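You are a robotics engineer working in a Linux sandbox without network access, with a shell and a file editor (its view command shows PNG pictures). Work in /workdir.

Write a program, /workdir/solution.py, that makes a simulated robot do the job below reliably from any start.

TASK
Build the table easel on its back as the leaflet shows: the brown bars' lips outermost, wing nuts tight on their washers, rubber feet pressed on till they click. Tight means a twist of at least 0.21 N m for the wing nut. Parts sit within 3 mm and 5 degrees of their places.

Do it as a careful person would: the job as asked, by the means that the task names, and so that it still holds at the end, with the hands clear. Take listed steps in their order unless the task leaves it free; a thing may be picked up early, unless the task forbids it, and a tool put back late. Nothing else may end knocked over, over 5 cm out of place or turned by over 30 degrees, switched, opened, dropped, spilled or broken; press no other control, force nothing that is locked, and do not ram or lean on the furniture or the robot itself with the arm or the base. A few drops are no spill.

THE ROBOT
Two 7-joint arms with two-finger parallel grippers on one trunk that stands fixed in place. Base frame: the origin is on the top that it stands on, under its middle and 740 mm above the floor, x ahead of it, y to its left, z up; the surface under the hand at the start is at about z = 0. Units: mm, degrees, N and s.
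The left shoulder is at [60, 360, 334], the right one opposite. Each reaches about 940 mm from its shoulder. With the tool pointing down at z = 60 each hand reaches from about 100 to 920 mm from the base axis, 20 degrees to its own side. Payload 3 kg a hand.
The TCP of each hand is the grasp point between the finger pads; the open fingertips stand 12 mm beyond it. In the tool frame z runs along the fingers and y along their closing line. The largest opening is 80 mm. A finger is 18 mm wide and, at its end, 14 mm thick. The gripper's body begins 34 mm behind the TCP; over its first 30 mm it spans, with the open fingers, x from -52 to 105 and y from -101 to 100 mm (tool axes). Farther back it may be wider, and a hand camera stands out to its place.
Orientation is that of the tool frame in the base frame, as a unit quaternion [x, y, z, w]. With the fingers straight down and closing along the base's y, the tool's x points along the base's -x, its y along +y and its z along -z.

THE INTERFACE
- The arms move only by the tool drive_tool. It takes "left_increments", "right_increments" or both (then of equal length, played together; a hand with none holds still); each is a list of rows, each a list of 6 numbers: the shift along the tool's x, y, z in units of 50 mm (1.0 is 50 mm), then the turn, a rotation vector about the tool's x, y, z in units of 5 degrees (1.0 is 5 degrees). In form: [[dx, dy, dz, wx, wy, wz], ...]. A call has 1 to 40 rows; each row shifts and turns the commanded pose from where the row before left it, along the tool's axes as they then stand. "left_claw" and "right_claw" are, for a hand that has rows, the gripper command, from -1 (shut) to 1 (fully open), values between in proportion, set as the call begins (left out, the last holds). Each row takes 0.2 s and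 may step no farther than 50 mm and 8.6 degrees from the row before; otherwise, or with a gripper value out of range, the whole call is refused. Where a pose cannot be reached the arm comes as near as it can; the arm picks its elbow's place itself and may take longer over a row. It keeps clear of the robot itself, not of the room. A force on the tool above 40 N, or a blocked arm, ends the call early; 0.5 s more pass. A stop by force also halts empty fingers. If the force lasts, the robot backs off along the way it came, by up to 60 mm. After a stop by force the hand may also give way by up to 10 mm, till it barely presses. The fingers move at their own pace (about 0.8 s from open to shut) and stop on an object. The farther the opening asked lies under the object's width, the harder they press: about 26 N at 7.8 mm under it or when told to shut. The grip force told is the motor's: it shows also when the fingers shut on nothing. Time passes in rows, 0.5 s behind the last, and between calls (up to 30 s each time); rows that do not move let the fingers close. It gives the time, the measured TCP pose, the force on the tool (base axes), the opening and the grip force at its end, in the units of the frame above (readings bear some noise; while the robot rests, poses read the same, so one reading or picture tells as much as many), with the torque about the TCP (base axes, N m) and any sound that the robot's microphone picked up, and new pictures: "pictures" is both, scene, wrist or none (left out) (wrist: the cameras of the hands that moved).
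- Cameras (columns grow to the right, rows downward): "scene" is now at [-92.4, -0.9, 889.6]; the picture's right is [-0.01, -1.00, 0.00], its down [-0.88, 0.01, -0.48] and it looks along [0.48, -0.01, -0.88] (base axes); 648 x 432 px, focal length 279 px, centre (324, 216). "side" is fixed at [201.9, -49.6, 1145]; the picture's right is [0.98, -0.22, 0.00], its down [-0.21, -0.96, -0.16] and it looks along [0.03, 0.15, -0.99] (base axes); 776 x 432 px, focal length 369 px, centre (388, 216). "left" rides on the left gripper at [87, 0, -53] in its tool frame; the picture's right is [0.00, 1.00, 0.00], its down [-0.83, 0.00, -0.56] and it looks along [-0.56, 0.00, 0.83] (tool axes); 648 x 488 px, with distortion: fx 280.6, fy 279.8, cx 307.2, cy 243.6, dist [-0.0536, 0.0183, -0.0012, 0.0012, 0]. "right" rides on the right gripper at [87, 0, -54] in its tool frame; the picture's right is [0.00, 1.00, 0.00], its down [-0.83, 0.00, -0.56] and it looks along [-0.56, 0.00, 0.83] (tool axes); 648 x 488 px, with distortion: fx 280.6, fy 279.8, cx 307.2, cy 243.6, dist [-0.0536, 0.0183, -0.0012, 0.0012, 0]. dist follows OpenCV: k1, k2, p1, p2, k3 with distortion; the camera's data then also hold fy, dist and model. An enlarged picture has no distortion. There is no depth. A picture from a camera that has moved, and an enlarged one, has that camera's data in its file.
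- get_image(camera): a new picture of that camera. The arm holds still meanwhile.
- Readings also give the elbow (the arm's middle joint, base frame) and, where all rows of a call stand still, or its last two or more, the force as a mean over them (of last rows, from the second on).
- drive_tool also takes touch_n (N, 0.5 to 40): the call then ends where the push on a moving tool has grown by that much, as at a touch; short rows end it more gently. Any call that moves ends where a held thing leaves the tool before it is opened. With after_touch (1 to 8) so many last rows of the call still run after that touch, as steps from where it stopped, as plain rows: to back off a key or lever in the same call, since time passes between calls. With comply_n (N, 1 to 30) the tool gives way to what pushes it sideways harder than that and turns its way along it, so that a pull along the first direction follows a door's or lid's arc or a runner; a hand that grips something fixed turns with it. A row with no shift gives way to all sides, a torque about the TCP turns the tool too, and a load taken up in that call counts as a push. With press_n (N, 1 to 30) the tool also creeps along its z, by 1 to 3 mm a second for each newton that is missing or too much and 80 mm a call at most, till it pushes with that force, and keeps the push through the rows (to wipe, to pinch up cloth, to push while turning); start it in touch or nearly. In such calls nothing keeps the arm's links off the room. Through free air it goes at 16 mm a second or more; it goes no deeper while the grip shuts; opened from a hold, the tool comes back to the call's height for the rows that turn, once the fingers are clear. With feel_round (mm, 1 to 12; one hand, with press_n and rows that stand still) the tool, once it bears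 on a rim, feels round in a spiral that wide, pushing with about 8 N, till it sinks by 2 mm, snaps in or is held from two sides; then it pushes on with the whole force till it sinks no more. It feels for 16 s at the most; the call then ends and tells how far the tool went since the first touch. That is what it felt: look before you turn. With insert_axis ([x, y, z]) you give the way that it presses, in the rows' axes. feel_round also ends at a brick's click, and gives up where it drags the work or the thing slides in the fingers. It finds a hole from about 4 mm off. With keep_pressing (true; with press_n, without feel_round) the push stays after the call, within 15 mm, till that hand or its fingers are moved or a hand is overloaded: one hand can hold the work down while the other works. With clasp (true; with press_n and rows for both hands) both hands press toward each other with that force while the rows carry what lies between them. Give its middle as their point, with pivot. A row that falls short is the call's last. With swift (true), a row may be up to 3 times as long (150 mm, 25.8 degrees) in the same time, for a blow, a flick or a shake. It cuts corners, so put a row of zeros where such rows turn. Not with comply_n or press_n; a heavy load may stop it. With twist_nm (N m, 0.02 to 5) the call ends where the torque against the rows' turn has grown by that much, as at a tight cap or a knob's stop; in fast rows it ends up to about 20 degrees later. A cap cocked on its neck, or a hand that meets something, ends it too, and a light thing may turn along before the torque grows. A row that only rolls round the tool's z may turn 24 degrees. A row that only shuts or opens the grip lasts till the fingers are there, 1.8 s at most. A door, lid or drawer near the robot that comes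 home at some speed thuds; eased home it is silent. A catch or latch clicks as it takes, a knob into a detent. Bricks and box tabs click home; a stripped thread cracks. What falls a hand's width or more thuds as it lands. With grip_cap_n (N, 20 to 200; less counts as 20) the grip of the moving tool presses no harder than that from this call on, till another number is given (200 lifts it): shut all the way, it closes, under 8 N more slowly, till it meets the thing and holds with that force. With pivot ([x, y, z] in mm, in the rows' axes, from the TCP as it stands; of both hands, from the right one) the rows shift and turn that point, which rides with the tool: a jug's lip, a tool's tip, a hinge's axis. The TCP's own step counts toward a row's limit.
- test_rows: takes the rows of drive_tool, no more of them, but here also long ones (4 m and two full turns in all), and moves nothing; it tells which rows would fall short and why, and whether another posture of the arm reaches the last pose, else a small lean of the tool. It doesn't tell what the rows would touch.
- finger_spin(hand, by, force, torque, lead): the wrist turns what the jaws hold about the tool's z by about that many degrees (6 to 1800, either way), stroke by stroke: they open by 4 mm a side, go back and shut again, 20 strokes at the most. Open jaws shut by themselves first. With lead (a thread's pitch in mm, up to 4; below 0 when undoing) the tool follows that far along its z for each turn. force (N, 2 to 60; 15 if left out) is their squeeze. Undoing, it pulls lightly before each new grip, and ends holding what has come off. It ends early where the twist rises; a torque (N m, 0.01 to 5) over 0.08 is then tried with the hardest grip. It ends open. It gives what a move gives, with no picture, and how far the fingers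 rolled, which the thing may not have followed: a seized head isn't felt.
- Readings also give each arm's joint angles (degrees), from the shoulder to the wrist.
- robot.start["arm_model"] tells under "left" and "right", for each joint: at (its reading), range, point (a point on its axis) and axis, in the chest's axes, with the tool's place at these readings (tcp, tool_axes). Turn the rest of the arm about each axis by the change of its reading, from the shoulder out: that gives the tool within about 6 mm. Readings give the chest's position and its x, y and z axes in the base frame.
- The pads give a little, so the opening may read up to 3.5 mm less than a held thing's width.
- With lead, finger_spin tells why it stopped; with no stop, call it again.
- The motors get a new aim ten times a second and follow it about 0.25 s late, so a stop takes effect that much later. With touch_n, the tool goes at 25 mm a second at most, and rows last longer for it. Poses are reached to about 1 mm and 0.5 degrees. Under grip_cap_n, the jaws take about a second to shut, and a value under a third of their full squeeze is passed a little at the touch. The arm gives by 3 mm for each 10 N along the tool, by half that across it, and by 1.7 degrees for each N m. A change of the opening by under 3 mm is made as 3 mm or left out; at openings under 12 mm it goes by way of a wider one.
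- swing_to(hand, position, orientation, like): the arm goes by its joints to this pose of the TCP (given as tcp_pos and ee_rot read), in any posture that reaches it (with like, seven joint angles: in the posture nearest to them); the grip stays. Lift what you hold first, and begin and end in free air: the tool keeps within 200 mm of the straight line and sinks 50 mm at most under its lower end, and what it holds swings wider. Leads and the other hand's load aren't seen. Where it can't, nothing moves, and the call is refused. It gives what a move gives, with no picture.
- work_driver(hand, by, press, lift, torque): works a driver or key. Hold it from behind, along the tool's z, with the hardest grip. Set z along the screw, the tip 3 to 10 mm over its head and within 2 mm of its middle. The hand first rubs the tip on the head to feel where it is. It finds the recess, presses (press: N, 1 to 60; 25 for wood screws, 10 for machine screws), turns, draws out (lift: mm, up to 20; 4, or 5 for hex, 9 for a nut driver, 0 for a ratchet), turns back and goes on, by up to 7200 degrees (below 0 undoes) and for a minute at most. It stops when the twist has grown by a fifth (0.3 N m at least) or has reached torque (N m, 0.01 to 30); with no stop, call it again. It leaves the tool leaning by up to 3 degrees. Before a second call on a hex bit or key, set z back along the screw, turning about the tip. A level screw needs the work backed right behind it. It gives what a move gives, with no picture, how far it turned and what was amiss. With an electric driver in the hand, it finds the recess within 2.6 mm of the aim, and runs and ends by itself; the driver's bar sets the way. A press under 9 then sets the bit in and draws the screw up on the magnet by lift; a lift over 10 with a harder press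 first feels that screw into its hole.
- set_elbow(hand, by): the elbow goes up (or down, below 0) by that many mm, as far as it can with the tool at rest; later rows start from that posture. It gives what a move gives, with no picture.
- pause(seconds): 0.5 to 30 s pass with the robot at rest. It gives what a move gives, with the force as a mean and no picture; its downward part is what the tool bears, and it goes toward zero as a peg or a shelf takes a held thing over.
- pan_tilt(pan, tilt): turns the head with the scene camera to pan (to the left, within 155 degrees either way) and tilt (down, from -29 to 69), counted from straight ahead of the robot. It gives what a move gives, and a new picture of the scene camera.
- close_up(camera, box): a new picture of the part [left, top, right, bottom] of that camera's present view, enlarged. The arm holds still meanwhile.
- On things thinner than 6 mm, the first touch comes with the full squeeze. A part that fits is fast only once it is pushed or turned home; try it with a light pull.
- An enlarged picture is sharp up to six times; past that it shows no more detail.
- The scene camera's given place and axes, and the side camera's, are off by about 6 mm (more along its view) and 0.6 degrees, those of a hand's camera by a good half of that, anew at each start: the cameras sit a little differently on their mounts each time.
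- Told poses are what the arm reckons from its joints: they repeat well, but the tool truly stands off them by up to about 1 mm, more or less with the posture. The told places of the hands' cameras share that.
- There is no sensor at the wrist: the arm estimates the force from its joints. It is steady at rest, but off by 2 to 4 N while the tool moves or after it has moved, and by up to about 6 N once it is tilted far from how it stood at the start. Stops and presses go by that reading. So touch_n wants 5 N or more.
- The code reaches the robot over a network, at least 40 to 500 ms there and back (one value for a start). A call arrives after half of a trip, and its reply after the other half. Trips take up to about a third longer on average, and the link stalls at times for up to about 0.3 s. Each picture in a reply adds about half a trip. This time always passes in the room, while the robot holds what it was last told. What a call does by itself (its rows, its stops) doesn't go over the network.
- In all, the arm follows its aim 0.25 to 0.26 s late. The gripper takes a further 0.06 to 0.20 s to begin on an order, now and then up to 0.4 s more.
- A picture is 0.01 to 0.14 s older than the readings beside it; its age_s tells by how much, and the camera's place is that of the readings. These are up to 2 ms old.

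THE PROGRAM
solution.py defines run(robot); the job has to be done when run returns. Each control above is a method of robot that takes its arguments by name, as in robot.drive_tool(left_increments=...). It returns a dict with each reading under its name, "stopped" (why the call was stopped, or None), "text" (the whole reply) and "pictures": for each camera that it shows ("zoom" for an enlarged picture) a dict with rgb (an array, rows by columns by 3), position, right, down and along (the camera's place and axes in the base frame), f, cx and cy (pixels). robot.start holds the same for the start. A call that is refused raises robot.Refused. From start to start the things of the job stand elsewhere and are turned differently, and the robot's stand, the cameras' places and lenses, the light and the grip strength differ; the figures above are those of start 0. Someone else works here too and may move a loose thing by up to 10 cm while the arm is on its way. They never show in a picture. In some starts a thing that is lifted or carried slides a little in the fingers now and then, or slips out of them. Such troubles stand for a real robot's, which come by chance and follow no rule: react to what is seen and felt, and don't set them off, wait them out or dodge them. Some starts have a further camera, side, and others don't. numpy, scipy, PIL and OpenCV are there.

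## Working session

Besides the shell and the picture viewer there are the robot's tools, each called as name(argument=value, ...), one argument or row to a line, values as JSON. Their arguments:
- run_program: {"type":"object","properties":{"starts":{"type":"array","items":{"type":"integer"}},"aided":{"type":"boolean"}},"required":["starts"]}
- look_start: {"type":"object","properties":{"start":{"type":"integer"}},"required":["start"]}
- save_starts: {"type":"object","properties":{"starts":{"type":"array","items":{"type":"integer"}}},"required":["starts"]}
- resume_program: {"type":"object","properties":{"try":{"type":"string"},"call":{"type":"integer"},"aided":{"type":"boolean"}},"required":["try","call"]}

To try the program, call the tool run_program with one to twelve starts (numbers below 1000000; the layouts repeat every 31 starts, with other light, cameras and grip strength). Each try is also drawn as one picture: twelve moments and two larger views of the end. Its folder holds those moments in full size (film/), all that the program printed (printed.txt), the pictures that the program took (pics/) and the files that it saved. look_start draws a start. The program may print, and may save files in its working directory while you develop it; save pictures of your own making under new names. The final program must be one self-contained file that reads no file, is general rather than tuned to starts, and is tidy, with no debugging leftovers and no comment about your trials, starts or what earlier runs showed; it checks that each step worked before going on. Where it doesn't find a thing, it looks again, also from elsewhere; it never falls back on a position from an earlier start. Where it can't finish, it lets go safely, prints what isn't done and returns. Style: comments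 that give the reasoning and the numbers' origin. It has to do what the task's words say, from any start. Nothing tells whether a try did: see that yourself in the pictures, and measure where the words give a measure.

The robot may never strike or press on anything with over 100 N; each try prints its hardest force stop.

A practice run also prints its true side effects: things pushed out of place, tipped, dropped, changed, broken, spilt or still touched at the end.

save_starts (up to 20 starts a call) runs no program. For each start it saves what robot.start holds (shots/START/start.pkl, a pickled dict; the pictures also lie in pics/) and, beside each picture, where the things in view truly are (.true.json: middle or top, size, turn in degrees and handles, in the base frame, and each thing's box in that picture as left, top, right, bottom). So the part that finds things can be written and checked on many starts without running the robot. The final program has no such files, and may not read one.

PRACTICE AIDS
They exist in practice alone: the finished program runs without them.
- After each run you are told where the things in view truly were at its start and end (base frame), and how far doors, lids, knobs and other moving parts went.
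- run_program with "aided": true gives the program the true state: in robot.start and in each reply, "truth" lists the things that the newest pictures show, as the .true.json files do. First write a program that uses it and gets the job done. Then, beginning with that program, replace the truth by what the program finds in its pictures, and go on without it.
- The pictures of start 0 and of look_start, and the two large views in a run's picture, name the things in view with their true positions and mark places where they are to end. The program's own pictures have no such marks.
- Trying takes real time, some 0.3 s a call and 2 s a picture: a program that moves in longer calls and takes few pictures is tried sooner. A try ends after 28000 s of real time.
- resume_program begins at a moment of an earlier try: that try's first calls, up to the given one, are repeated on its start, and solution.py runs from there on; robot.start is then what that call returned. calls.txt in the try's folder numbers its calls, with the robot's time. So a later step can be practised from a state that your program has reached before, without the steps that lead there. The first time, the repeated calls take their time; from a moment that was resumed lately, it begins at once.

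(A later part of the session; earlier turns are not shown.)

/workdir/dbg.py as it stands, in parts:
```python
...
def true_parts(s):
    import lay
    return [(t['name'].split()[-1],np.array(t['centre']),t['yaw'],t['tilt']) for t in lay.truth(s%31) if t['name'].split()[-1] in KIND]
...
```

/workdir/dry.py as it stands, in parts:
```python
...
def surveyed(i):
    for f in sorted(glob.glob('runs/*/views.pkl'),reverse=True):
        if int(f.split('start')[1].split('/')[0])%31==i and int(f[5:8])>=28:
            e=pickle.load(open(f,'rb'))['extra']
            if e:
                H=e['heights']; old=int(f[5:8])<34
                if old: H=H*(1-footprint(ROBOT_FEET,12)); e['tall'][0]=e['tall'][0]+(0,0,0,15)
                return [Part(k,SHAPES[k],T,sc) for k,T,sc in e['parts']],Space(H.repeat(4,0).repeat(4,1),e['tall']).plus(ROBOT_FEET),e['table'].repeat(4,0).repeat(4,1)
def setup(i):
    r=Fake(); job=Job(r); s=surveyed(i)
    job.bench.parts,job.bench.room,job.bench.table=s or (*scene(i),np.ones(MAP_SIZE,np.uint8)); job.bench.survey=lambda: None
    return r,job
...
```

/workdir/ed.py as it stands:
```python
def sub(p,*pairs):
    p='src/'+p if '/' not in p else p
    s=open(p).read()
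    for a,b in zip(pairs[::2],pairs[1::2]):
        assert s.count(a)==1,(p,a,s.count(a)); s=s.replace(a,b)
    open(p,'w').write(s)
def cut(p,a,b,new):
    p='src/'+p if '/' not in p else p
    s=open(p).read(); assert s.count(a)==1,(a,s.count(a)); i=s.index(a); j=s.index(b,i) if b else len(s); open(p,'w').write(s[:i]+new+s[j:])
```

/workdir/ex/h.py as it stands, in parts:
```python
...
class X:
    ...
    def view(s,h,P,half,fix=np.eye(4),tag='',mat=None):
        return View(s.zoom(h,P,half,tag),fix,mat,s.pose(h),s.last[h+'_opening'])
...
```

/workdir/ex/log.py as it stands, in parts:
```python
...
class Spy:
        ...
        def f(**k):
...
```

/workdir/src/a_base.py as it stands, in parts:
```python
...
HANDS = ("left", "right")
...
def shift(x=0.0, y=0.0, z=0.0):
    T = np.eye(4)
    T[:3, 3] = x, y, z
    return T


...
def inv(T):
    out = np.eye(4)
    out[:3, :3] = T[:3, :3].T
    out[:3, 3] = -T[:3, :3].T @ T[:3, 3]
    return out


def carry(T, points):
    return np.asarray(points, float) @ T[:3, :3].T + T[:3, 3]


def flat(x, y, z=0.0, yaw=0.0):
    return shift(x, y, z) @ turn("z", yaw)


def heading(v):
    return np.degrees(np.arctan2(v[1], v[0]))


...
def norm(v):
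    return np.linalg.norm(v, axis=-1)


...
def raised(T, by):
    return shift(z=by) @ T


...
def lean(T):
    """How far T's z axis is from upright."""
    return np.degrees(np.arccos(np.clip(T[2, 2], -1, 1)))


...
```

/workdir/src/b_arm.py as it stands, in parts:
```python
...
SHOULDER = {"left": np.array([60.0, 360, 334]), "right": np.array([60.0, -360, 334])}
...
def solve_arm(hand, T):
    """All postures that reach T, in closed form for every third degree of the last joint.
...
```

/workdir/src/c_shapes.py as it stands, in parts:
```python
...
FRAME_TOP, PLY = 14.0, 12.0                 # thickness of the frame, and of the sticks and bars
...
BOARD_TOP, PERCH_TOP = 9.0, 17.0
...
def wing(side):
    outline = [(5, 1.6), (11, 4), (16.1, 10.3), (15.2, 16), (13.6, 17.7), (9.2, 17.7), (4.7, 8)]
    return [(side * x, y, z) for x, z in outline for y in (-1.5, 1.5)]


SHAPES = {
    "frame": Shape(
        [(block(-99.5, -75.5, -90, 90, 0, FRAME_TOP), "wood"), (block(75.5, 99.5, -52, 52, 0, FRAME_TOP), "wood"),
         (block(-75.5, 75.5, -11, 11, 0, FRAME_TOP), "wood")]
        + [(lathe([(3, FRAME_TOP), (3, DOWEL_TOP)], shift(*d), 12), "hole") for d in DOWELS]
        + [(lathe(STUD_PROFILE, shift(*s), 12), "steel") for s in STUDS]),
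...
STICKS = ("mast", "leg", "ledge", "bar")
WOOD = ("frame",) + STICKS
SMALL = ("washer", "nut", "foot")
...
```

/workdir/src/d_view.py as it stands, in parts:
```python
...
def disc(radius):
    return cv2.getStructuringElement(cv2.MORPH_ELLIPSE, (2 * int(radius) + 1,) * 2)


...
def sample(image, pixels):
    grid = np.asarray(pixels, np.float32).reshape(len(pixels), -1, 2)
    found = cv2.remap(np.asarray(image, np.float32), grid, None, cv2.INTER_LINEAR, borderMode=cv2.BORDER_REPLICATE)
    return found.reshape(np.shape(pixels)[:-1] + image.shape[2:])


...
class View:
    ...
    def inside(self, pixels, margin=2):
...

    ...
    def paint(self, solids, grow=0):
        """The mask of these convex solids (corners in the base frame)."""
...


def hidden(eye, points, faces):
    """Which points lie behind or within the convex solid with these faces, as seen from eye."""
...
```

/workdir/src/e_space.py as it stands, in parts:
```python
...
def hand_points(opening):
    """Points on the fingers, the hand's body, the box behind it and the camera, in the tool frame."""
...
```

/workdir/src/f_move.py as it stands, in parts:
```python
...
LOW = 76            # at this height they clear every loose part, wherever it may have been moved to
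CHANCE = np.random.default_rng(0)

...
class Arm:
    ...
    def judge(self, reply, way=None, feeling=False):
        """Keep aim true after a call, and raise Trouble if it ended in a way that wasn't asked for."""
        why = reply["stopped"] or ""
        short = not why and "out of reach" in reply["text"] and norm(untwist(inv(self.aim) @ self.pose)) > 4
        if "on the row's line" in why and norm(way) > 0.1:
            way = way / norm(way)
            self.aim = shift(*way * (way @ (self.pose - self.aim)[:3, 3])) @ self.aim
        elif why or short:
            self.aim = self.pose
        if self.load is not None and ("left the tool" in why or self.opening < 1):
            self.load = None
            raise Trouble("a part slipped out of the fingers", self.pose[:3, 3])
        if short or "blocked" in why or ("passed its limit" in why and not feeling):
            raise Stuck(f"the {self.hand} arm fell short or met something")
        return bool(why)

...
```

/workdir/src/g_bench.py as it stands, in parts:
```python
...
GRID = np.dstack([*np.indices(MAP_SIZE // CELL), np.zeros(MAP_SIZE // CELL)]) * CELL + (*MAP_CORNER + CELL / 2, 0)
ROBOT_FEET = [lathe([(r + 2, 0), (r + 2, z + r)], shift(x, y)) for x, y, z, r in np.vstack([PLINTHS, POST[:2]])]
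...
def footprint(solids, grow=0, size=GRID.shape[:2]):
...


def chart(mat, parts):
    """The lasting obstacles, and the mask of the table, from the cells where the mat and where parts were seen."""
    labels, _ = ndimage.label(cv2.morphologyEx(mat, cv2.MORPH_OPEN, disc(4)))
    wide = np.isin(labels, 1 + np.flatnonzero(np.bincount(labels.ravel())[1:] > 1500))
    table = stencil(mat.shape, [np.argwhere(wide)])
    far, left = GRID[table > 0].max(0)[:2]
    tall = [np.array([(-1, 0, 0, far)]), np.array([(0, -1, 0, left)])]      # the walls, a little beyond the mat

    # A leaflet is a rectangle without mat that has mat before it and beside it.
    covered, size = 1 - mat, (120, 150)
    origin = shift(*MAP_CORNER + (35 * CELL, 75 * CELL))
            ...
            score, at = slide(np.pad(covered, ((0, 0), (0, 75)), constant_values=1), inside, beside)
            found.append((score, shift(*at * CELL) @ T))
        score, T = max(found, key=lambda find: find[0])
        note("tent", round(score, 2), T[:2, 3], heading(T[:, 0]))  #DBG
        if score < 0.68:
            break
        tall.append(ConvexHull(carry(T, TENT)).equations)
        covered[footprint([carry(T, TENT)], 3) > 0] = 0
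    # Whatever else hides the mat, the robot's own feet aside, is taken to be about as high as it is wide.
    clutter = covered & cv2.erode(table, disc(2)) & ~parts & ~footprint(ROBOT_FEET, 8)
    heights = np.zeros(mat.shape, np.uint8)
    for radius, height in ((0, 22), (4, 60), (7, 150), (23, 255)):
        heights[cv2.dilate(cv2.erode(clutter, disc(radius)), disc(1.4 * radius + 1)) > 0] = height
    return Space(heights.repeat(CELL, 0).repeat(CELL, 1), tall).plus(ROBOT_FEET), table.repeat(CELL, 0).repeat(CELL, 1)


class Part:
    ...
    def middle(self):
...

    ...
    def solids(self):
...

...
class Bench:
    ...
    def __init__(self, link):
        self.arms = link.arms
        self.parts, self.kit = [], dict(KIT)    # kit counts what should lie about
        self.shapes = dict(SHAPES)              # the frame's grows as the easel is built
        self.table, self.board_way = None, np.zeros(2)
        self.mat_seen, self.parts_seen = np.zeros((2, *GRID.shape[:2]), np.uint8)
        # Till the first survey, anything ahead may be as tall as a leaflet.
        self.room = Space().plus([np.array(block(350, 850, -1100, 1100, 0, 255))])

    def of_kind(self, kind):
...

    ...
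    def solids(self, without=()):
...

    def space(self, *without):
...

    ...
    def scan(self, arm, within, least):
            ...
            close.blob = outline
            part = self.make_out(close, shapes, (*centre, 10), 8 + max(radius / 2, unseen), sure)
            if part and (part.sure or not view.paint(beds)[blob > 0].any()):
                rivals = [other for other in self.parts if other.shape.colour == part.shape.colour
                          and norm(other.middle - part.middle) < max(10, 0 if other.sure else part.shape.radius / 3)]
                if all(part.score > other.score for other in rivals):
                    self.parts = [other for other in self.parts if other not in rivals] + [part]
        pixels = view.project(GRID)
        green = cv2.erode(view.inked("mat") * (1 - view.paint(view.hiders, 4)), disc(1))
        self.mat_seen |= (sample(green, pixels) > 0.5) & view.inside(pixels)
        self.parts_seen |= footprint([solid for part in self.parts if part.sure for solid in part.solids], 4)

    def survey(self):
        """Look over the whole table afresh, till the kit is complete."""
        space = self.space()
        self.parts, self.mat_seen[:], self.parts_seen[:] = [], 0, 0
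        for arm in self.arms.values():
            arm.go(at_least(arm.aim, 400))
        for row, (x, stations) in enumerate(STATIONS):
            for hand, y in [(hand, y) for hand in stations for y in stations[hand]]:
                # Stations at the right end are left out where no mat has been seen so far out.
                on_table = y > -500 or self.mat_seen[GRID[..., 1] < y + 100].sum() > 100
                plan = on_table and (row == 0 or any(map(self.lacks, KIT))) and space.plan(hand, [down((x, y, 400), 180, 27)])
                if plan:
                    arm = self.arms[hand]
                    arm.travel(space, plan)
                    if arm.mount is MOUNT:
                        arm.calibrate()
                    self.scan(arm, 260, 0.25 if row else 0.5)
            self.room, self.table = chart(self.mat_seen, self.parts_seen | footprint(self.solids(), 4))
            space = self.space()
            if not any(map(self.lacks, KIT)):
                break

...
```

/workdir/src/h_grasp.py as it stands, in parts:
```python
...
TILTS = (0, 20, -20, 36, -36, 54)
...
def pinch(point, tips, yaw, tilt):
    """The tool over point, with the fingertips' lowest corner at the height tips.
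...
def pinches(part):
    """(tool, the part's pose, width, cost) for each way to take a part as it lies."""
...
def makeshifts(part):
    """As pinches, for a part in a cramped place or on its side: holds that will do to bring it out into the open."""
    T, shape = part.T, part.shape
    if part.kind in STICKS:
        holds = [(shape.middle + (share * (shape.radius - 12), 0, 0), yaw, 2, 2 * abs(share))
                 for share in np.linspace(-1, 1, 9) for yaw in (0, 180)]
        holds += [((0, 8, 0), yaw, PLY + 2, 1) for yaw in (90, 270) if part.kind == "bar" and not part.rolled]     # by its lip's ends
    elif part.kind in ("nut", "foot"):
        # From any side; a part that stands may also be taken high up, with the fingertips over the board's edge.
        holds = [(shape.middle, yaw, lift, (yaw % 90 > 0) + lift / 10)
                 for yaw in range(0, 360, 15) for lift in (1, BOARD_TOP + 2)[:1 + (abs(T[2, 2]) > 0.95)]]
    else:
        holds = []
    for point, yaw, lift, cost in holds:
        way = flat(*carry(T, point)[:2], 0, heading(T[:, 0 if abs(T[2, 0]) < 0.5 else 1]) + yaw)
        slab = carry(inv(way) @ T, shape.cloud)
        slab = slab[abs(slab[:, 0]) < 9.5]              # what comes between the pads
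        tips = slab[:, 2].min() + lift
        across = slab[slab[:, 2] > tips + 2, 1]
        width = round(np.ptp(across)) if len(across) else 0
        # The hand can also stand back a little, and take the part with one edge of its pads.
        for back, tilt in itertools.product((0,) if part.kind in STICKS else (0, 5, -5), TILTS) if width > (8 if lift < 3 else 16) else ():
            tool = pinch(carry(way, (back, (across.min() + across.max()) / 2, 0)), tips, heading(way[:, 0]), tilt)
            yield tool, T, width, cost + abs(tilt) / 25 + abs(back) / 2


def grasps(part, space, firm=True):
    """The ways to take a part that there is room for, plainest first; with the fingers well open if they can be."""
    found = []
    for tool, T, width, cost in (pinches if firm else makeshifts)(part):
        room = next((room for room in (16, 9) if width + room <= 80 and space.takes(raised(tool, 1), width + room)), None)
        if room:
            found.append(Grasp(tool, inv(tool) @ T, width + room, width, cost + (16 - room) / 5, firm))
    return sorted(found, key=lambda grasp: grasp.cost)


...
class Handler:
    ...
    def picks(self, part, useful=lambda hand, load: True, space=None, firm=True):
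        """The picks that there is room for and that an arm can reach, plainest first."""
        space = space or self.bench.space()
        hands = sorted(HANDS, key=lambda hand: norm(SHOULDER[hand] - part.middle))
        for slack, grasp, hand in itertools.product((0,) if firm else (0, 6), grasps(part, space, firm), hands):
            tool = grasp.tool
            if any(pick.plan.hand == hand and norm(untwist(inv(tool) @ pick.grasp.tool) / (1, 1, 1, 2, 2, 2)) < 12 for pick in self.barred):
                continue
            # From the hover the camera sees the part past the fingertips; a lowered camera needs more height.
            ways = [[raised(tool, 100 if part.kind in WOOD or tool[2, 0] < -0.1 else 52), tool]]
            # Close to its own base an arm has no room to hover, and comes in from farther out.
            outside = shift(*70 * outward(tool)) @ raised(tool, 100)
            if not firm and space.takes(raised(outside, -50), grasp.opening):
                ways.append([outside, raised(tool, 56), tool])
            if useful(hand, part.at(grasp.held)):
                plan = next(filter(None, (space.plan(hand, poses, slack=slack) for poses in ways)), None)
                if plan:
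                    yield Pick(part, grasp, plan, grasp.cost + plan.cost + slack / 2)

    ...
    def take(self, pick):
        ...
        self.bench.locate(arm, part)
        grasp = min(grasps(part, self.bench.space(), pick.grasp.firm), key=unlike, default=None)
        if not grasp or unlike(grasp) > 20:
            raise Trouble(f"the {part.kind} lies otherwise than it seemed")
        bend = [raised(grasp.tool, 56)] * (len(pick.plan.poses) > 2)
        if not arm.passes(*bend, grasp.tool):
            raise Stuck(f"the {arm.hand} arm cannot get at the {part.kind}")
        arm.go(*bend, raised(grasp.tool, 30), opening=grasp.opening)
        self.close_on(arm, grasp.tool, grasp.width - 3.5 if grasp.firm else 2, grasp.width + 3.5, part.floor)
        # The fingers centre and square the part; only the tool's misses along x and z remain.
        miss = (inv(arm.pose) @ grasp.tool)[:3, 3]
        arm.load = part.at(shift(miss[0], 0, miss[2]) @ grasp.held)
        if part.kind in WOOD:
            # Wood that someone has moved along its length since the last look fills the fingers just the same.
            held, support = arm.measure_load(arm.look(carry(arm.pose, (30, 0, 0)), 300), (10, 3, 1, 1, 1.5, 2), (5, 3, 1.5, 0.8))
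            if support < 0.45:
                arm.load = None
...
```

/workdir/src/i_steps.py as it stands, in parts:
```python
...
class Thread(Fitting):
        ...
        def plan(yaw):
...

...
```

```bash
cd /workdir && cat t27.py; cat > t33.py <<'E'
from dry import *
for i in map(int,sys.argv[1:]):
    r,job=setup(i); B=job.bench
    for p in B.parts:
        if p.kind in('board',): continue
        sp=B.space(*[o for o in B.parts if o.kind in WOOD and o is not p and (p.kind in SMALL or o.kind=='frame')])
        a=len(list(itertools.islice(job.picks(p,space=sp),3)))
        if a: continue
        m=list(itertools.islice(job.picks(p,space=sp,firm=False),6))
        print(i,p.kind,p.middle,'lean %.0f'%lean(p.T),'yaw %.0f'%heading(p.T[:,0]),'r %.0f'%min(norm((p.middle-SHOULDER[h])[:2]) for h in HANDS),'grasps',len(grasps(p,sp)),len(grasps(p,sp,False)),'makeshift picks',[(k.plan.hand[0],round(k.cost,1),k.plan.slack) for k in m],flush=True)
E
(OMP_NUM_THREADS=1 python t33.py $(seq 0 15) > d0.txt 2>&1 &); OMP_NUM_THREADS=1 python t33.py $(seq 16 30) > d1.txt 2>&1; sleep 20; cat d0.txt d1.txt | grep -v NOYAW | sed 's/np.float64//g; s/  */ /g' | cut -c1-200
```

```text
from dry import *
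import dry,dbg
r,job=setup(int(sys.argv[1]))
old=dry.simple
def simple2(self,job,way):
    try: return old(self,job,way)
    except Trouble as t:
        arm=job.arms[way.plan.hand]
        print(self.name,t,'\n plan',way.plan.hand,way.plan.cost,way.plan.path[0].round(),way.plan.path[-1].round(),'\n holder',way.holder.cost,way.holder.path[-1].round(),'actual',arm.other.q.round(),'apart plan',arms_apart(arm.hand,way.plan.path,way.holder.path[-1]),'actual',arms_apart(arm.hand,way.plan.path,arm.other.q),'\n arm at',arm.q.round(),arm.aim[:3,3],'goal',way.plan.poses[0][:3,3],flush=True)
        sp=job.bench.space(); 
        for lev in (LOW+24,LOW):
            p=glide(arm.hand,way.plan.path[0],[at_least(way.plan.poses[0],lev)]); print(lev,sp.admits(arm.hand,p,arm.other.q,4).all(),arms_apart(arm.hand,p,arm.other.q),arm.clear(sp,p[-1:],8))
        raise
for c in (Lay,Thread,Tighten,Press): c.carry_out=simple2
job.build()
1 ledge [ 204.26 -435.49 16. ] lean 0 yaw 177 r 163 grasps 3 3 makeshift picks []
1 nut [ 532.53 -538.41 8.85] lean 0 yaw 163 r 505 grasps 0 132 makeshift picks [('r', (1.2), 0), ('r', (2.1), 0), ('r', (2.1), 0), ('r', (2.4), 0), ('r', (2.2), 0), ('r', (2.3), 0)]
3 washer [ 234.04 -153.63 -0.75] lean 0 yaw 0 r 270 grasps 0 0 makeshift picks []
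5 nut [ 46.56 -71.85 8.85] lean 0 yaw 128 r 288 grasps 2 50 makeshift picks [('l', (3.0), 0), ('l', (3.2), 0), ('l', (5.5), 0), ('l', (5.5), 0), ('l', (5.7), 0), ('r', (8.0), 0)]
5 foot [-16.85 -23.63 8.57] lean 87 yaw -154 r 345 grasps 0 0 makeshift picks []
5 foot [ 371.69 -152.52 10. ] lean 0 yaw 0 r 374 grasps 0 362 makeshift picks [('r', (1.2), 0), ('l', (1.3), 0), ('r', (2.3), 0), ('l', (1.3), 0), ('r', (1.2), 0), ('l', (1.3), 0)]
6 nut [299.74 -70.79 8.85] lean 0 yaw -106 r 376 grasps 0 231 makeshift picks [('r', (1.2), 0), ('l', (1.3), 0), ('r', (1.2), 0), ('l', (1.3), 0), ('r', (4.6), 0), ('l', (3.2), 0)]
7 nut [ 163.32 -203.84 8.85] lean 0 yaw -27 r 187 grasps 0 234 makeshift picks [('l', (1.6), 0), ('r', (3.5), 0), ('l', (2.6), 0), ('l', (2.5), 0), ('l', (2.4), 0), ('l', (2.5), 0)]
8 foot [ 663.91 -187.95 10. ] lean 0 yaw 0 r 628 grasps 0 0 makeshift picks []
10 nut [ 169.83 -397.52 8.85] lean 0 yaw -39 r 116 grasps 0 0 makeshift picks []
12 nut [258.39 -98.08 8.85] lean 0 yaw 28 r 329 grasps 0 294 makeshift picks [('r', (3.7), 0), ('l', (1.3), 0), ('r', (3.9), 0), ('l', (1.3), 0), ('r', (6.3), 0), ('l', (1.3), 0)]
12 foot [-14.77 -11.56 10. ] lean 180 yaw 180 r 356 grasps 0 0 makeshift picks []
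12 bar [ 615.83 -295.51 12. ] lean 0 yaw -16 r 560 grasps 0 6 makeshift picks [('r', (1.4), 0), ('r', (2.3), 0), ('r', (2.4), 0), ('r', (3.4), 0), ('r', (3.4), 0), ('r', (4.5), 0)]
14 ledge [ 51.17 -181.29 16. ] lean 0 yaw 91 r 179 grasps 3 8 makeshift picks [('l', (1.5), 0), ('l', (4.5), 6)]
15 nut [ 30.04 -238.37 8.85] lean 0 yaw 38 r 125 grasps 0 4 makeshift picks [('l', (13.0), 6)]
16 nut [ 375.11 -201.04 4.97] lean 114 yaw 115 r 353 grasps 0 50 makeshift picks [('r', (1.3), 0), ('l', (1.3), 0), ('r', (1.3), 0), ('l', (1.3), 0), ('r', (1.3), 0), ('l', (1.3), 0)]
16 bar [ 594.05 -186.38 12. ] lean 0 yaw -28 r 562 grasps 0 2 makeshift picks [('r', (3.9), 0), ('r', (5.2), 0), ('r', (6.9), 6), ('r', (8.2), 6)]
19 nut [ 189.25 -375.36 8.85] lean 0 yaw 114 r 130 grasps 0 30 makeshift picks [('l', (4.7), 0), ('r', (4.4), 0), ('l', (5.6), 0), ('l', (5.2), 0), ('r', (4.9), 0), ('r', (4.7), 0)]
19 nut [ 629.51 -173.92 8.85] lean 0 yaw 133 r 599 grasps 0 0 makeshift picks []
19 foot [261.95 -73.68 10. ] lean 0 yaw 0 r 350 grasps 0 417 makeshift picks [('r', (1.6), 0), ('l', (1.3), 0), ('r', (2.8), 0), ('l', (1.3), 0), ('r', (1.6), 0), ('l', (1.3), 0)]
20 nut [ 151.73 -230.9 8.85] lean 0 yaw 113 r 158 grasps 1 95 makeshift picks [('l', (2.3), 0), ('l', (3.1), 0), ('l', (6.6), 0), ('l', (4.0), 0), ('l', (3.6), 0), ('l', (4.5), 0)]
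22 bar [ 599.76 -379.62 12. ] lean 0 yaw 7 r 540 grasps 0 5 makeshift picks [('r', (1.0), 0), ('r', (2.6), 0), ('r', (2.8), 0), ('r', (2.8), 0), ('r', (3.7), 0), ('r', (4.0), 6)]
23 nut [410.79 30.83 8.85] lean 0 yaw 95 r 481 grasps 0 215 makeshift picks [('l', (0.2), 0), ('r', (0.2), 0), ('r', (1.0), 0), ('l', (2.3), 0), ('r', (2.1), 0), ('l', (2.1), 0)]
23 nut [ 380.55 -209.18 8.85] lean 0 yaw 47 r 354 grasps 0 229 makeshift picks [('r', (1.3), 0), ('l', (1.3), 0), ('r', (1.3), 0), ('l', (1.3), 0), ('r', (2.3), 0), ('l', (2.4), 0)]
24 nut [ 176.06 -268.12 8.85] lean 0 yaw 171 r 148 grasps 0 38 makeshift picks [('l', (3.2), 0), ('r', (4.1), 0), ('r', (4.4), 0), ('r', (4.5), 0), ('l', (5.8), 0), ('l', (5.7), 0)]
24 nut [ 276.66 -252.99 17.85] lean 0 yaw -106 r 242 grasps 0 488 makeshift picks [('l', (0.4), 0), ('l', (0.4), 0), ('r', (5.8), 0), ('l', (1.2), 0), ('r', (5.6), 0), ('l', (1.2), 0)]
25 leg [468.96 297.41 6. ] lean 0 yaw 17 r 414 grasps 0 16 makeshift picks [('r', (2.3), 0), ('r', (2.3), 0), ('l', (6.2), 0), ('r', (2.7), 0), ('r', (2.7), 0), ('l', (7.9), 0)]
25 nut [ 332.78 -107.59 8.85] lean 0 yaw 98 r 372 grasps 0 300 makeshift picks [('r', (0.2), 0), ('l', (0.3), 0), ('r', (1.0), 0), ('r', (3.3), 0), ('l', (1.7), 0), ('r', (2.7), 0)]
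25 nut [ 343.43 -360.62 8.85] lean 0 yaw -83 r 283 grasps 0 227 makeshift picks [('r', (6.5), 0), ('l', (3.7), 0), ('r', (6.5), 0), ('l', (3.7), 0), ('l', (3.9), 0), ('r', (1.9), 0)]
25 foot [ 355.14 -259.17 10. ] lean 0 yaw 0 r 312 grasps 0 270 makeshift picks [('l', (1.3), 0), ('l', (1.3), 0), ('l', (1.3), 0), ('l', (1.5), 0), ('r', (6.8), 0), ('l', (2.4), 0)]
28 bar [412.07 9.19 12. ] lean 0 yaw -80 r 497 grasps 0 7 makeshift picks [('l', (1.1), 0), ('r', (1.1), 0), ('l', (3.3), 0), ('r', (2.9), 0), ('r', (1.9), 0), ('l', (3.3), 0)]
28 nut [ 106.42 -217.35 8.85] lean 0 yaw 106 r 150 grasps 2 50 makeshift picks [('l', (6.2), 0), ('l', (4.1), 0), ('r', (5.0), 0), ('l', (5.2), 0), ('l', (5.2), 0), ('l', (4.9), 0)]
29 nut [ 410.27 -419.08 8.85] lean 0 yaw 115 r 355 grasps 0 222 makeshift picks [('r', (0.2), 0), ('r', (1.0), 0), ('r', (4.1), 0), ('r', (4.1), 0), ('r', (1.2), 0), ('r', (1.2), 0)]
29 nut [ 408.92 -596.52 8.85] lean 0 yaw 95 r 422 grasps 0 359 makeshift picks [('r', (0.2), 0), ('r', (1.2), 0), ('r', (1.0), 0), ('r', (3.6), 0), ('r', (3.0), 0), ('r', (1.2), 0)]
30 nut [ 152.33 -243.28 8.85] lean 0 yaw -36 r 149 grasps 0 70 makeshift picks [('l', (4.0), 0), ('l', (3.6), 0), ('l', (4.1), 0), ('l', (5.5), 0), ('r', (3.4), 0), ('l', (4.7), 0)]
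30 nut [423.73 -65.48 8.85] lean 0 yaw 83 r 468 grasps 0 239 makeshift picks [('r', (0.2), 0), ('l', (0.2), 0), ('r', (1.0), 0), ('r', (2.6), 0), ('l', (1.7), 0), ('r', (2.1), 0)]
```

```bash
cd /workdir && cat > t34.py <<'E'
from dry import *
for i,k in ((5,'foot'),(12,'foot'),(3,'washer'),(8,'foot'),(19,'nut'),(10,'nut'),(1,'ledge'),(15,'nut')):
    r,job=setup(i)
    print(i,k,'seen',[(p.middle.round().astype(int).tolist(),round(p.score,2)) for p in job.bench.of_kind(k)],'\n   true',[(c.round().astype(int).tolist()) for n,c,y,t in true_parts(i) if n==k])
E
python t34.py | grep -v NOYAW; cat t26.py | head -30; python t26.py 1 8 19 10 5 15
```

```text
5 foot seen [([-17, -24, 9], 0.59), ([362, -90, 9], 0.91), ([372, -153, 10], 0.95)] 
   true [[363, -91, 8], [371, -153, 19]]
12 foot seen [([413, -21, 10], 0.95), ([516, -310, 10], 0.93), ([-15, -12, 10], 0.59)] 
   true [[517, -309, 10], [415, -20, 10]]
3 washer seen [([234, -154, -1], 0.63), ([240, -92, 16], 0.76), ([240, -248, 16], 0.73), ([240, -196, 16], 0.74), ([240, -144, 16], 0.76)] 
   true [[242, -92, 18], [242, -144, 18], [242, -196, 18], [242, -248, 18]]
8 foot seen [([530, -169, 10], 0.95), ([664, -188, 10], 0.95)] 
   true [[664, -189, 10], [531, -170, 10]]
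19 nut seen [([189, -375, 9], 0.84), ([468, -321, 9], 0.9), ([382, -317, 9], 0.82), ([630, -174, 9], 0.84)] 
   true [[192, -375, 9], [384, -317, 9], [470, -321, 9], [632, -174, 9]]
10 nut seen [([355, -60, 9], 0.79), ([170, -398, 9], 0.91), ([348, -410, 9], 0.77), ([341, -247, 18], 0.71)] 
   true [[339, -248, 18], [168, -398, 9], [353, -61, 9], [346, -411, 9]]
1 ledge seen [([204, -435, 16], 0.89)] 
   true [[207, -436, 16]]
15 nut seen [([30, -238, 9], 0.86), ([128, -149, 9], 0.82), ([88, -43, 9], 0.82), ([359, 126, 9], 0.89)] 
   true [[358, 125, 9], [127, -150, 9], [87, -44, 9], [29, -239, 9]]
from dry import *
import dry
def draw(job,name,extra=()):
    sp=job.bench.space(); H=sp.heights.astype(float)
    im=np.dstack([np.clip(60+H*3*(H>0)+80*(H>0),0,255)]*3).astype(np.uint8); im[job.bench.table==0]//=2
    P=np.dstack([*np.indices(H.shape),0*H])[::2,::2]+(*MAP_CORNER,5); t=(sp.off_tall(P)<0).repeat(2,0).repeat(2,1); im[t]=(160,90,40)
    R=job.bench.room.heights>0; im[R&~t,0]=0
    im=im[100:900,100:1900][::-1,::-1].copy()
    for y in range(-900,800,100): cv2.putText(im,str(y),(int(800-y)-15,795),0,.5,(0,255,255),1)
    for x in range(0,750,100): cv2.putText(im,str(x),(2,int(750-x)),0,.5,(0,255,255),1)
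    cv2.putText(im,name,(60,40),0,1.2,(0,0,255),2)
    return cv2.resize(im,None,fx=.5,fy=.5,interpolation=cv2.INTER_AREA)
if __name__=='__main__':
    ims=[draw(setup(int(i))[1],i) for i in sys.argv[1:]]; grid(ims,2)
```

View /workdir/pics/a.png

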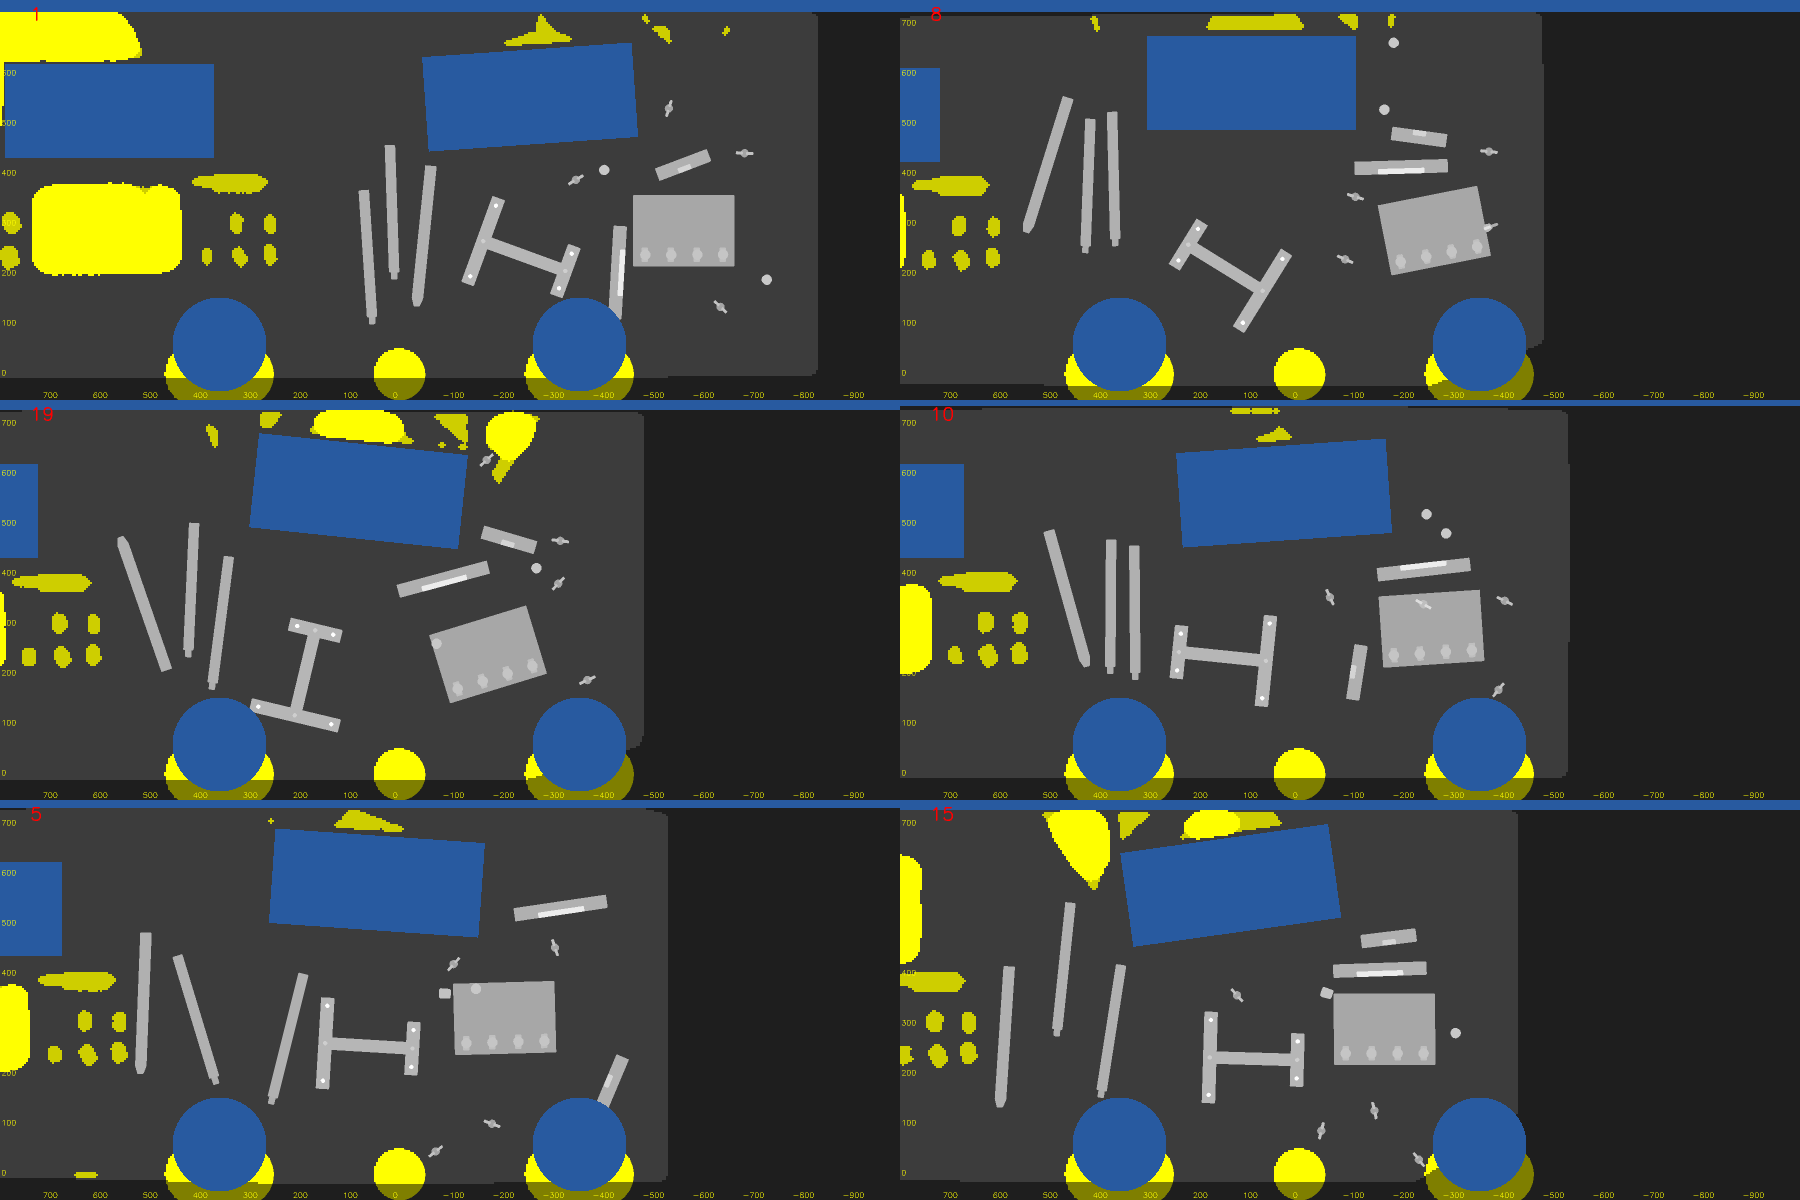

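```bash
cd /workdir && cat > /tmp/e4.py <<'E'
from ed import *
cut('h_grasp.py','''    if part.kind in STICKS:
        holds =''','def grasps(','''    # A hold is a point of the part, the hand's yaw against it, the fingertips' height over its floor, and a cost.
    holds = []
    if part.kind in STICKS:
        holds = [(shape.middle + (share * (shape.radius - 12), 0, 0), yaw, 2, 2 * abs(share))
                 for share in np.linspace(-1, 1, 9) for yaw in (0, 180)]
        if part.kind in ("ledge", "bar") and not part.rolled:       # by its lip
            lip = {"ledge": (0, 20, -20, 38, -38), "bar": (0,)}[part.kind]
            holds += [((x, 8, 0), yaw, PLY + 2, 1 + abs(x) / 20) for x in lip for yaw in (0, 180) + (90, 270) * (part.kind == "bar")]
    elif part.kind in ("nut", "foot"):
        # From any side; a part that stands may also be taken high up, with the fingertips over the board's edge.
        holds = [(shape.middle, yaw, lift, (yaw % 90 > 0) + lift / 10)
                 for yaw in range(0, 360, 15) for lift in (1, BOARD_TOP + 2)[:1 + (abs(T[2, 2]) > 0.95)]]
    for point, yaw, lift, cost in holds:
        way = flat(*carry(T, point)[:2], 0, heading(T[:, 0 if abs(T[2, 0]) < 0.5 else 1]) + yaw)
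        slab = carry(inv(way) @ T, shape.cloud)
        slab = slab[abs(slab[:, 0]) < 9.5]              # what comes between the pads
        tips = slab[:, 2].min() + lift
        across = slab[slab[:, 2] > tips + 2, 1]
        # The hand can also stand back from a small part, and take it with one edge of its pads, or a nut by one wing.
        winged = part.kind == "nut" and T[2, 2] > 0.95 and (yaw + 15) % 180 <= 30
        backs = (0,) + (5, -5) * (part.kind in SMALL) + (11, -11, 15, -15) * int(winged)
        for back, tilt in itertools.product(backs if len(across) else (), TILTS):
            tool = pinch(carry(way, (back, (across.min() + across.max()) / 2, 0)), tips, heading(way[:, 0]), tilt)
            yield tool, T, max(round(np.ptp(across)), 6), cost + abs(tilt) / 25 + abs(back) / 3 + (np.ptp(across) < 6)


''')
sub('h_grasp.py','grasp.width - 3.5 if grasp.firm else 2,','grasp.width - 3.5 if grasp.firm else EMPTY,')
sub('f_move.py','self.opening < 1):','self.opening < EMPTY):','CHANCE = np.random','EMPTY = 0.5         # fingers that are less open than this hold nothing; a nut\'s wing, the thinnest hold, is 3 mm thick\nCHANCE = np.random')
sub('g_bench.py','''def chart(mat, parts):
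    """The lasting obstacles, and the mask of the table, from the cells where the mat and where parts were seen."""
''','''def chart(mat, parts, sights):
    """The lasting obstacles, and the mask of the table, from the cells where the mat and where parts were seen.

    sights lists, for each picture, the camera's place and the cells in view.
    """
''',
'''    clutter = covered & cv2.erode(table, disc(2)) & ~parts & ~footprint(ROBOT_FEET, 8)
''','''    clutter = covered & cv2.erode(table, disc(2)) & ~parts & ~footprint(ROBOT_FEET, 8)
    cells = np.nonzero(clutter)
    clutter[cells] = np.any([in_view[cells] & ~np.any([hidden(eye, GRID[cells], faces - (0, 0, 0, 15)) for faces in tall[2:]], 0)
                             for eye, in_view in sights], 0)
''',
'''    # Whatever else hides the mat, the robot's own feet aside, is taken to be about as high as it is wide.
''','''    # Whatever else hides the mat, the robot's own feet aside, is taken to be about as high as it is wide.
    # That does not go for cells that no picture showed, as behind a leaflet.
''',
'''        self.mat_seen, self.parts_seen = np.zeros((2, *GRID.shape[:2]), np.uint8)
''','''        self.mat_seen, self.parts_seen = np.zeros((2, *GRID.shape[:2]), np.uint8)
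        self.sights = []
''',
'''        green = cv2.erode(view.inked("mat") * (1 - view.paint(view.hiders, 4)), disc(1))
        self.mat_seen |= (sample(green, pixels) > 0.5) & view.inside(pixels)
''','''        in_view = view.inside(pixels) & (sample(view.paint(view.hiders, 5), pixels) == 0)
        self.sights.append((view.T[:3, 3], in_view))
        self.mat_seen |= (sample(cv2.erode(view.inked("mat"), disc(1)), pixels) > 0.5) & in_view
''',
'''        self.parts, self.mat_seen[:], self.parts_seen[:] = [], 0, 0
''','''        self.parts, self.sights, self.mat_seen[:], self.parts_seen[:] = [], [], 0, 0
''',
'''            self.room, self.table = chart(self.mat_seen, self.parts_seen | footprint(self.solids(), 4))
            space =''','''            self.redraw()
            space =''',
'''        self.room, self.table = chart(self.mat_seen, self.parts_seen | footprint(self.solids(), 4))

''','''        self.redraw()

''',
'''    def survey(self):''','''    def redraw(self):
        self.room, self.table = chart(self.mat_seen, self.parts_seen | footprint(self.solids(), 4), self.sights)

    def survey(self):''')
sub('./dry.py','''                return [Part(k,SHAPES[k],T,sc) for k,T,sc in e['parts']],''','''                P=[Part(k,SHAPES[k],T,sc) for k,T,sc in e['parts']]
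                if int(f[5:8])<35:
                    H[(GRID[...,0]>560)&(GRID[...,1]<200)]=0
                    for p in P:
                        if p.kind in('nut','foot') and p.floor<1 and any((abs(carry(inv(b.T),p.middle)[:2])<(100,70)).all() for b in P if b.kind=='board'): p.T=raised(p.T,9)
                        if p.kind=='washer' and p.floor>5: p.T[2,3]=17
                return P,''')
E
python /tmp/e4.py; (OMP_NUM_THREADS=1 timeout 570 python dry.py 10 15 19 > d0.txt 2>&1 &) ; OMP_NUM_THREADS=1 timeout 570 python dry.py 1 8 5 > d1.txt 2>&1; sleep 25; cat d0.txt d1.txt | grep -v NOYAW | cut -c1-700
```

```text
10 done 19 None cpu 99 {'rows': 2372, 'swing': 45} [frame r 275,40,-149] l l l r l l l l l r l [frame l 300,0,-59] l l r l [nut r 406,-233,135 makeshift 8/54 slack 0] l r! [frame l 250,40,150] r [frame l 225,-40,-149] r <the left arm found no way> r <the left arm found no way> r! <the left arm found no way> r <the left arm found no way> [frame r 275,0,90] r
15 done 19 None cpu 59 {'rows': 1882, 'swing': 37} l r l r r [frame l 350,400,-120] l l l [frame l 250,160,-120] <limit [ -61.   16.   11. -162. -102.  158.  -55.] [ -61.   -5.   12. -172.  -72.  161.  -84.]> l r l [frame r 275,80,180] l l l l [nut r 194,-24,-90 makeshift 8/54 slack 0] r r [frame r 450,-240,90] r [foot l 279,-373,0] r
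1 done 19 None cpu 42 {'rows': 1789, 'swing': 122} [frame l 325,160,180] r l r [ledge r 349,-157,90 makeshift 8/54 slack 0] l r r r r! r r l r l r r [nut r 403,-248,45 makeshift 29/-20 slack 0] l r [frame r 250,80,-149] r! [frame r 250,0,180] r
8 done 18 no foot could be reached cpu 49 {'rows': 1676, 'swing': 68} [frame r 300,40,-90] l l l r r l l l l l l l r r r r r [frame l 275,80,-90] [foot r 422,-122,135] l [frame r 300,0,90] <no foot could be reached> <no foot could be reached> <no foot could be reached> <no foot could be reached> [frame l 275,40,90] <no foot could be reached> <no foot could be reached> <no foot could be reached> <no foot could be reached> [frame l 275,80,90] <no foot could be reached> <no foot could be reached> <no foot could be reached> <no foot could be reached>
5 done 19 None cpu 78 {'rows': 1913, 'swing': 33} [frame l 300,40,-120] l r l r r l r! l l [frame l 300,80,-120] r l [frame l 275,80,29] r r r l [nut l 329,-24,135 makeshift 12/-36 slack 0] l l [frame r 475,-360,90] r r
```

```bash
cd /workdir && cat > t35.py <<'E'
from dry import *
r,job=setup(8); B=job.bench; p=[p for p in B.of_kind('foot') if p.middle[0]>600][0]
sp=B.room; print(sp.tall[0],sp.tall[1])
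for tool,T,w,c in pinches(p):
    pts=carry(raised(tool,1),hand_points(25)); tilt=np.degrees(np.arcsin(tool[2,0]))
    a=[(pts@f[:,:3].T+f[:,3]).max(-1).min() for f in sp.tall]
    if min(a)>-5: print('yaw %.0f tilt %.0f'%(heading(tool[:,1])+90,tilt),np.round(a),[bool(sp.plan(h,[raised(tool,52),tool])) for h in HANDS],len(solve_arm('right',tool)))
print(len(grasps(p,sp)),len(grasps(p,sp,False)))
E
python t35.py | grep -v NOYAW; ls shots/8/pics
```

```text
[[ -1.   0.   0. 724.]] [[   0.   -1.    0. 1098.]]
yaw 30 tilt 54 [  26. 1207.   -5.  827.] [False, False] 76
0 0
000_left.json
000_left.png
000_left.true.json
000_right.json
000_right.png
000_right.true.json
000_scene.json
000_scene.png
000_scene.true.json
000_side.json
000_side.png
000_side.true.json
```

```bash
cd /workdir && cat > /tmp/e5.py <<'E'
from ed import *
cut('h_grasp.py','''        # The hand can also stand back from''','def grasps(','''        # The hand can also stand back from a small part, and take it with one edge of its pads or a nut by one wing;
        # or it can stand aside, and draw the part in as it shuts.
        stances = [(0, 0)]
        if part.kind in SMALL:
            stances += [(5, 0), (-5, 0), (0, 12), (0, -12), (0, 22), (0, -22)]
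        if part.kind == "nut" and T[2, 2] > 0.95 and (yaw + 15) % 180 <= 30:
            stances += [(11, 0), (-11, 0), (15, 0), (-15, 0)]
        for (back, aside), tilt in itertools.product(stances if len(across) else (), TILTS):
            tool = pinch(carry(way, (back, (across.min() + across.max()) / 2 + aside, 0)), tips, heading(way[:, 0]), tilt)
            yield (tool, shift(*aside * way[:3, 1]) @ T, max(round(np.ptp(across)), 6) + 2 * abs(aside),
                   cost + abs(tilt) / 25 + abs(back) / 3 + abs(aside) / 2 + (np.ptp(across) < 6))


''')
sub('h_grasp.py','grasps(part, space, firm), hands):','grasps(part, space, firm)[:300], hands):')
E
python /tmp/e5.py; (OMP_NUM_THREADS=1 timeout 570 python dry.py 8 19 > d0.txt 2>&1 &) ; OMP_NUM_THREADS=1 timeout 570 python t27.py 10 > d1.txt 2>&1; sleep 15; cat d0.txt d1.txt | grep -v NOYAW | cut -c1-700
```

```text
8 done 19 None cpu 31 {'rows': 1881, 'swing': 56} [frame r 300,40,-90] l l l r r l l l l l l l r r r r r [frame l 275,80,-90] [foot r 445,-31,180] l [frame r 300,0,90] [foot r 444,-182,45 makeshift 62/54 slack 0] r
foot 2 the left arm found no way 
 plan right 2.2406035739424426 [  50.   43.   10.  -91.    3.   99. -120.] [  50.   45.   10.  -98.    3.  109. -120.] 
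 holder 2.2397218544902993 [-118.   25.   31. -149.  -55.  165. -123.] actual [ -27.  -43.   52. -128.   23.   79.  -74.] apart plan 94.66158748760353 actual 194.91350475995404 
 arm at [  50.   44.   10.  -91.    3.   99. -120.] [335.69 134.48  84.42] goal [335.69 134.48  84.42]
Traceback (most recent call last):
  File "/workdir/t27.py", line 6, in simple2
    try: return old(self,job,way)
                ~~~^^^^^^^^^^^^^^
  File "/workdir/dry.py", line 46, in simple
    if way.holder: arm.anchored=True; h=job.hold(job.frame,way.holder)
                                        ~~~~~~~~^^^^^^^^^^^^^^^^^^^^^^
  File "<string>", line 1832, in hold
  File "<string>", line 1204, in travel
dbg.Stuck: the left arm found no way

During handling of the above exception, another exception occurred:

Traceback (most recent call last):
  File "/workdir/t27.py", line 15, in <module>
    job.build()
    ~~~~~~~~~^^
  File "<string>", line 2666, in build
  File "<string>", line 2654, in do
  File "/workdir/t27.py", line 12, in simple2
    p=glide(arm.hand,way.plan.path[0],[at_least(way.plan.poses[0],lev)]); print(lev,sp.admits(arm.hand,p,arm.other.q,4).all(),arms_apart(arm.hand,p,arm.other.q),arm.clear(sp,p[-1:],8))
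                                                                                                                                                                 ^^^^^^^^^
AttributeError: 'Arm' object has no attribute 'clear'
```

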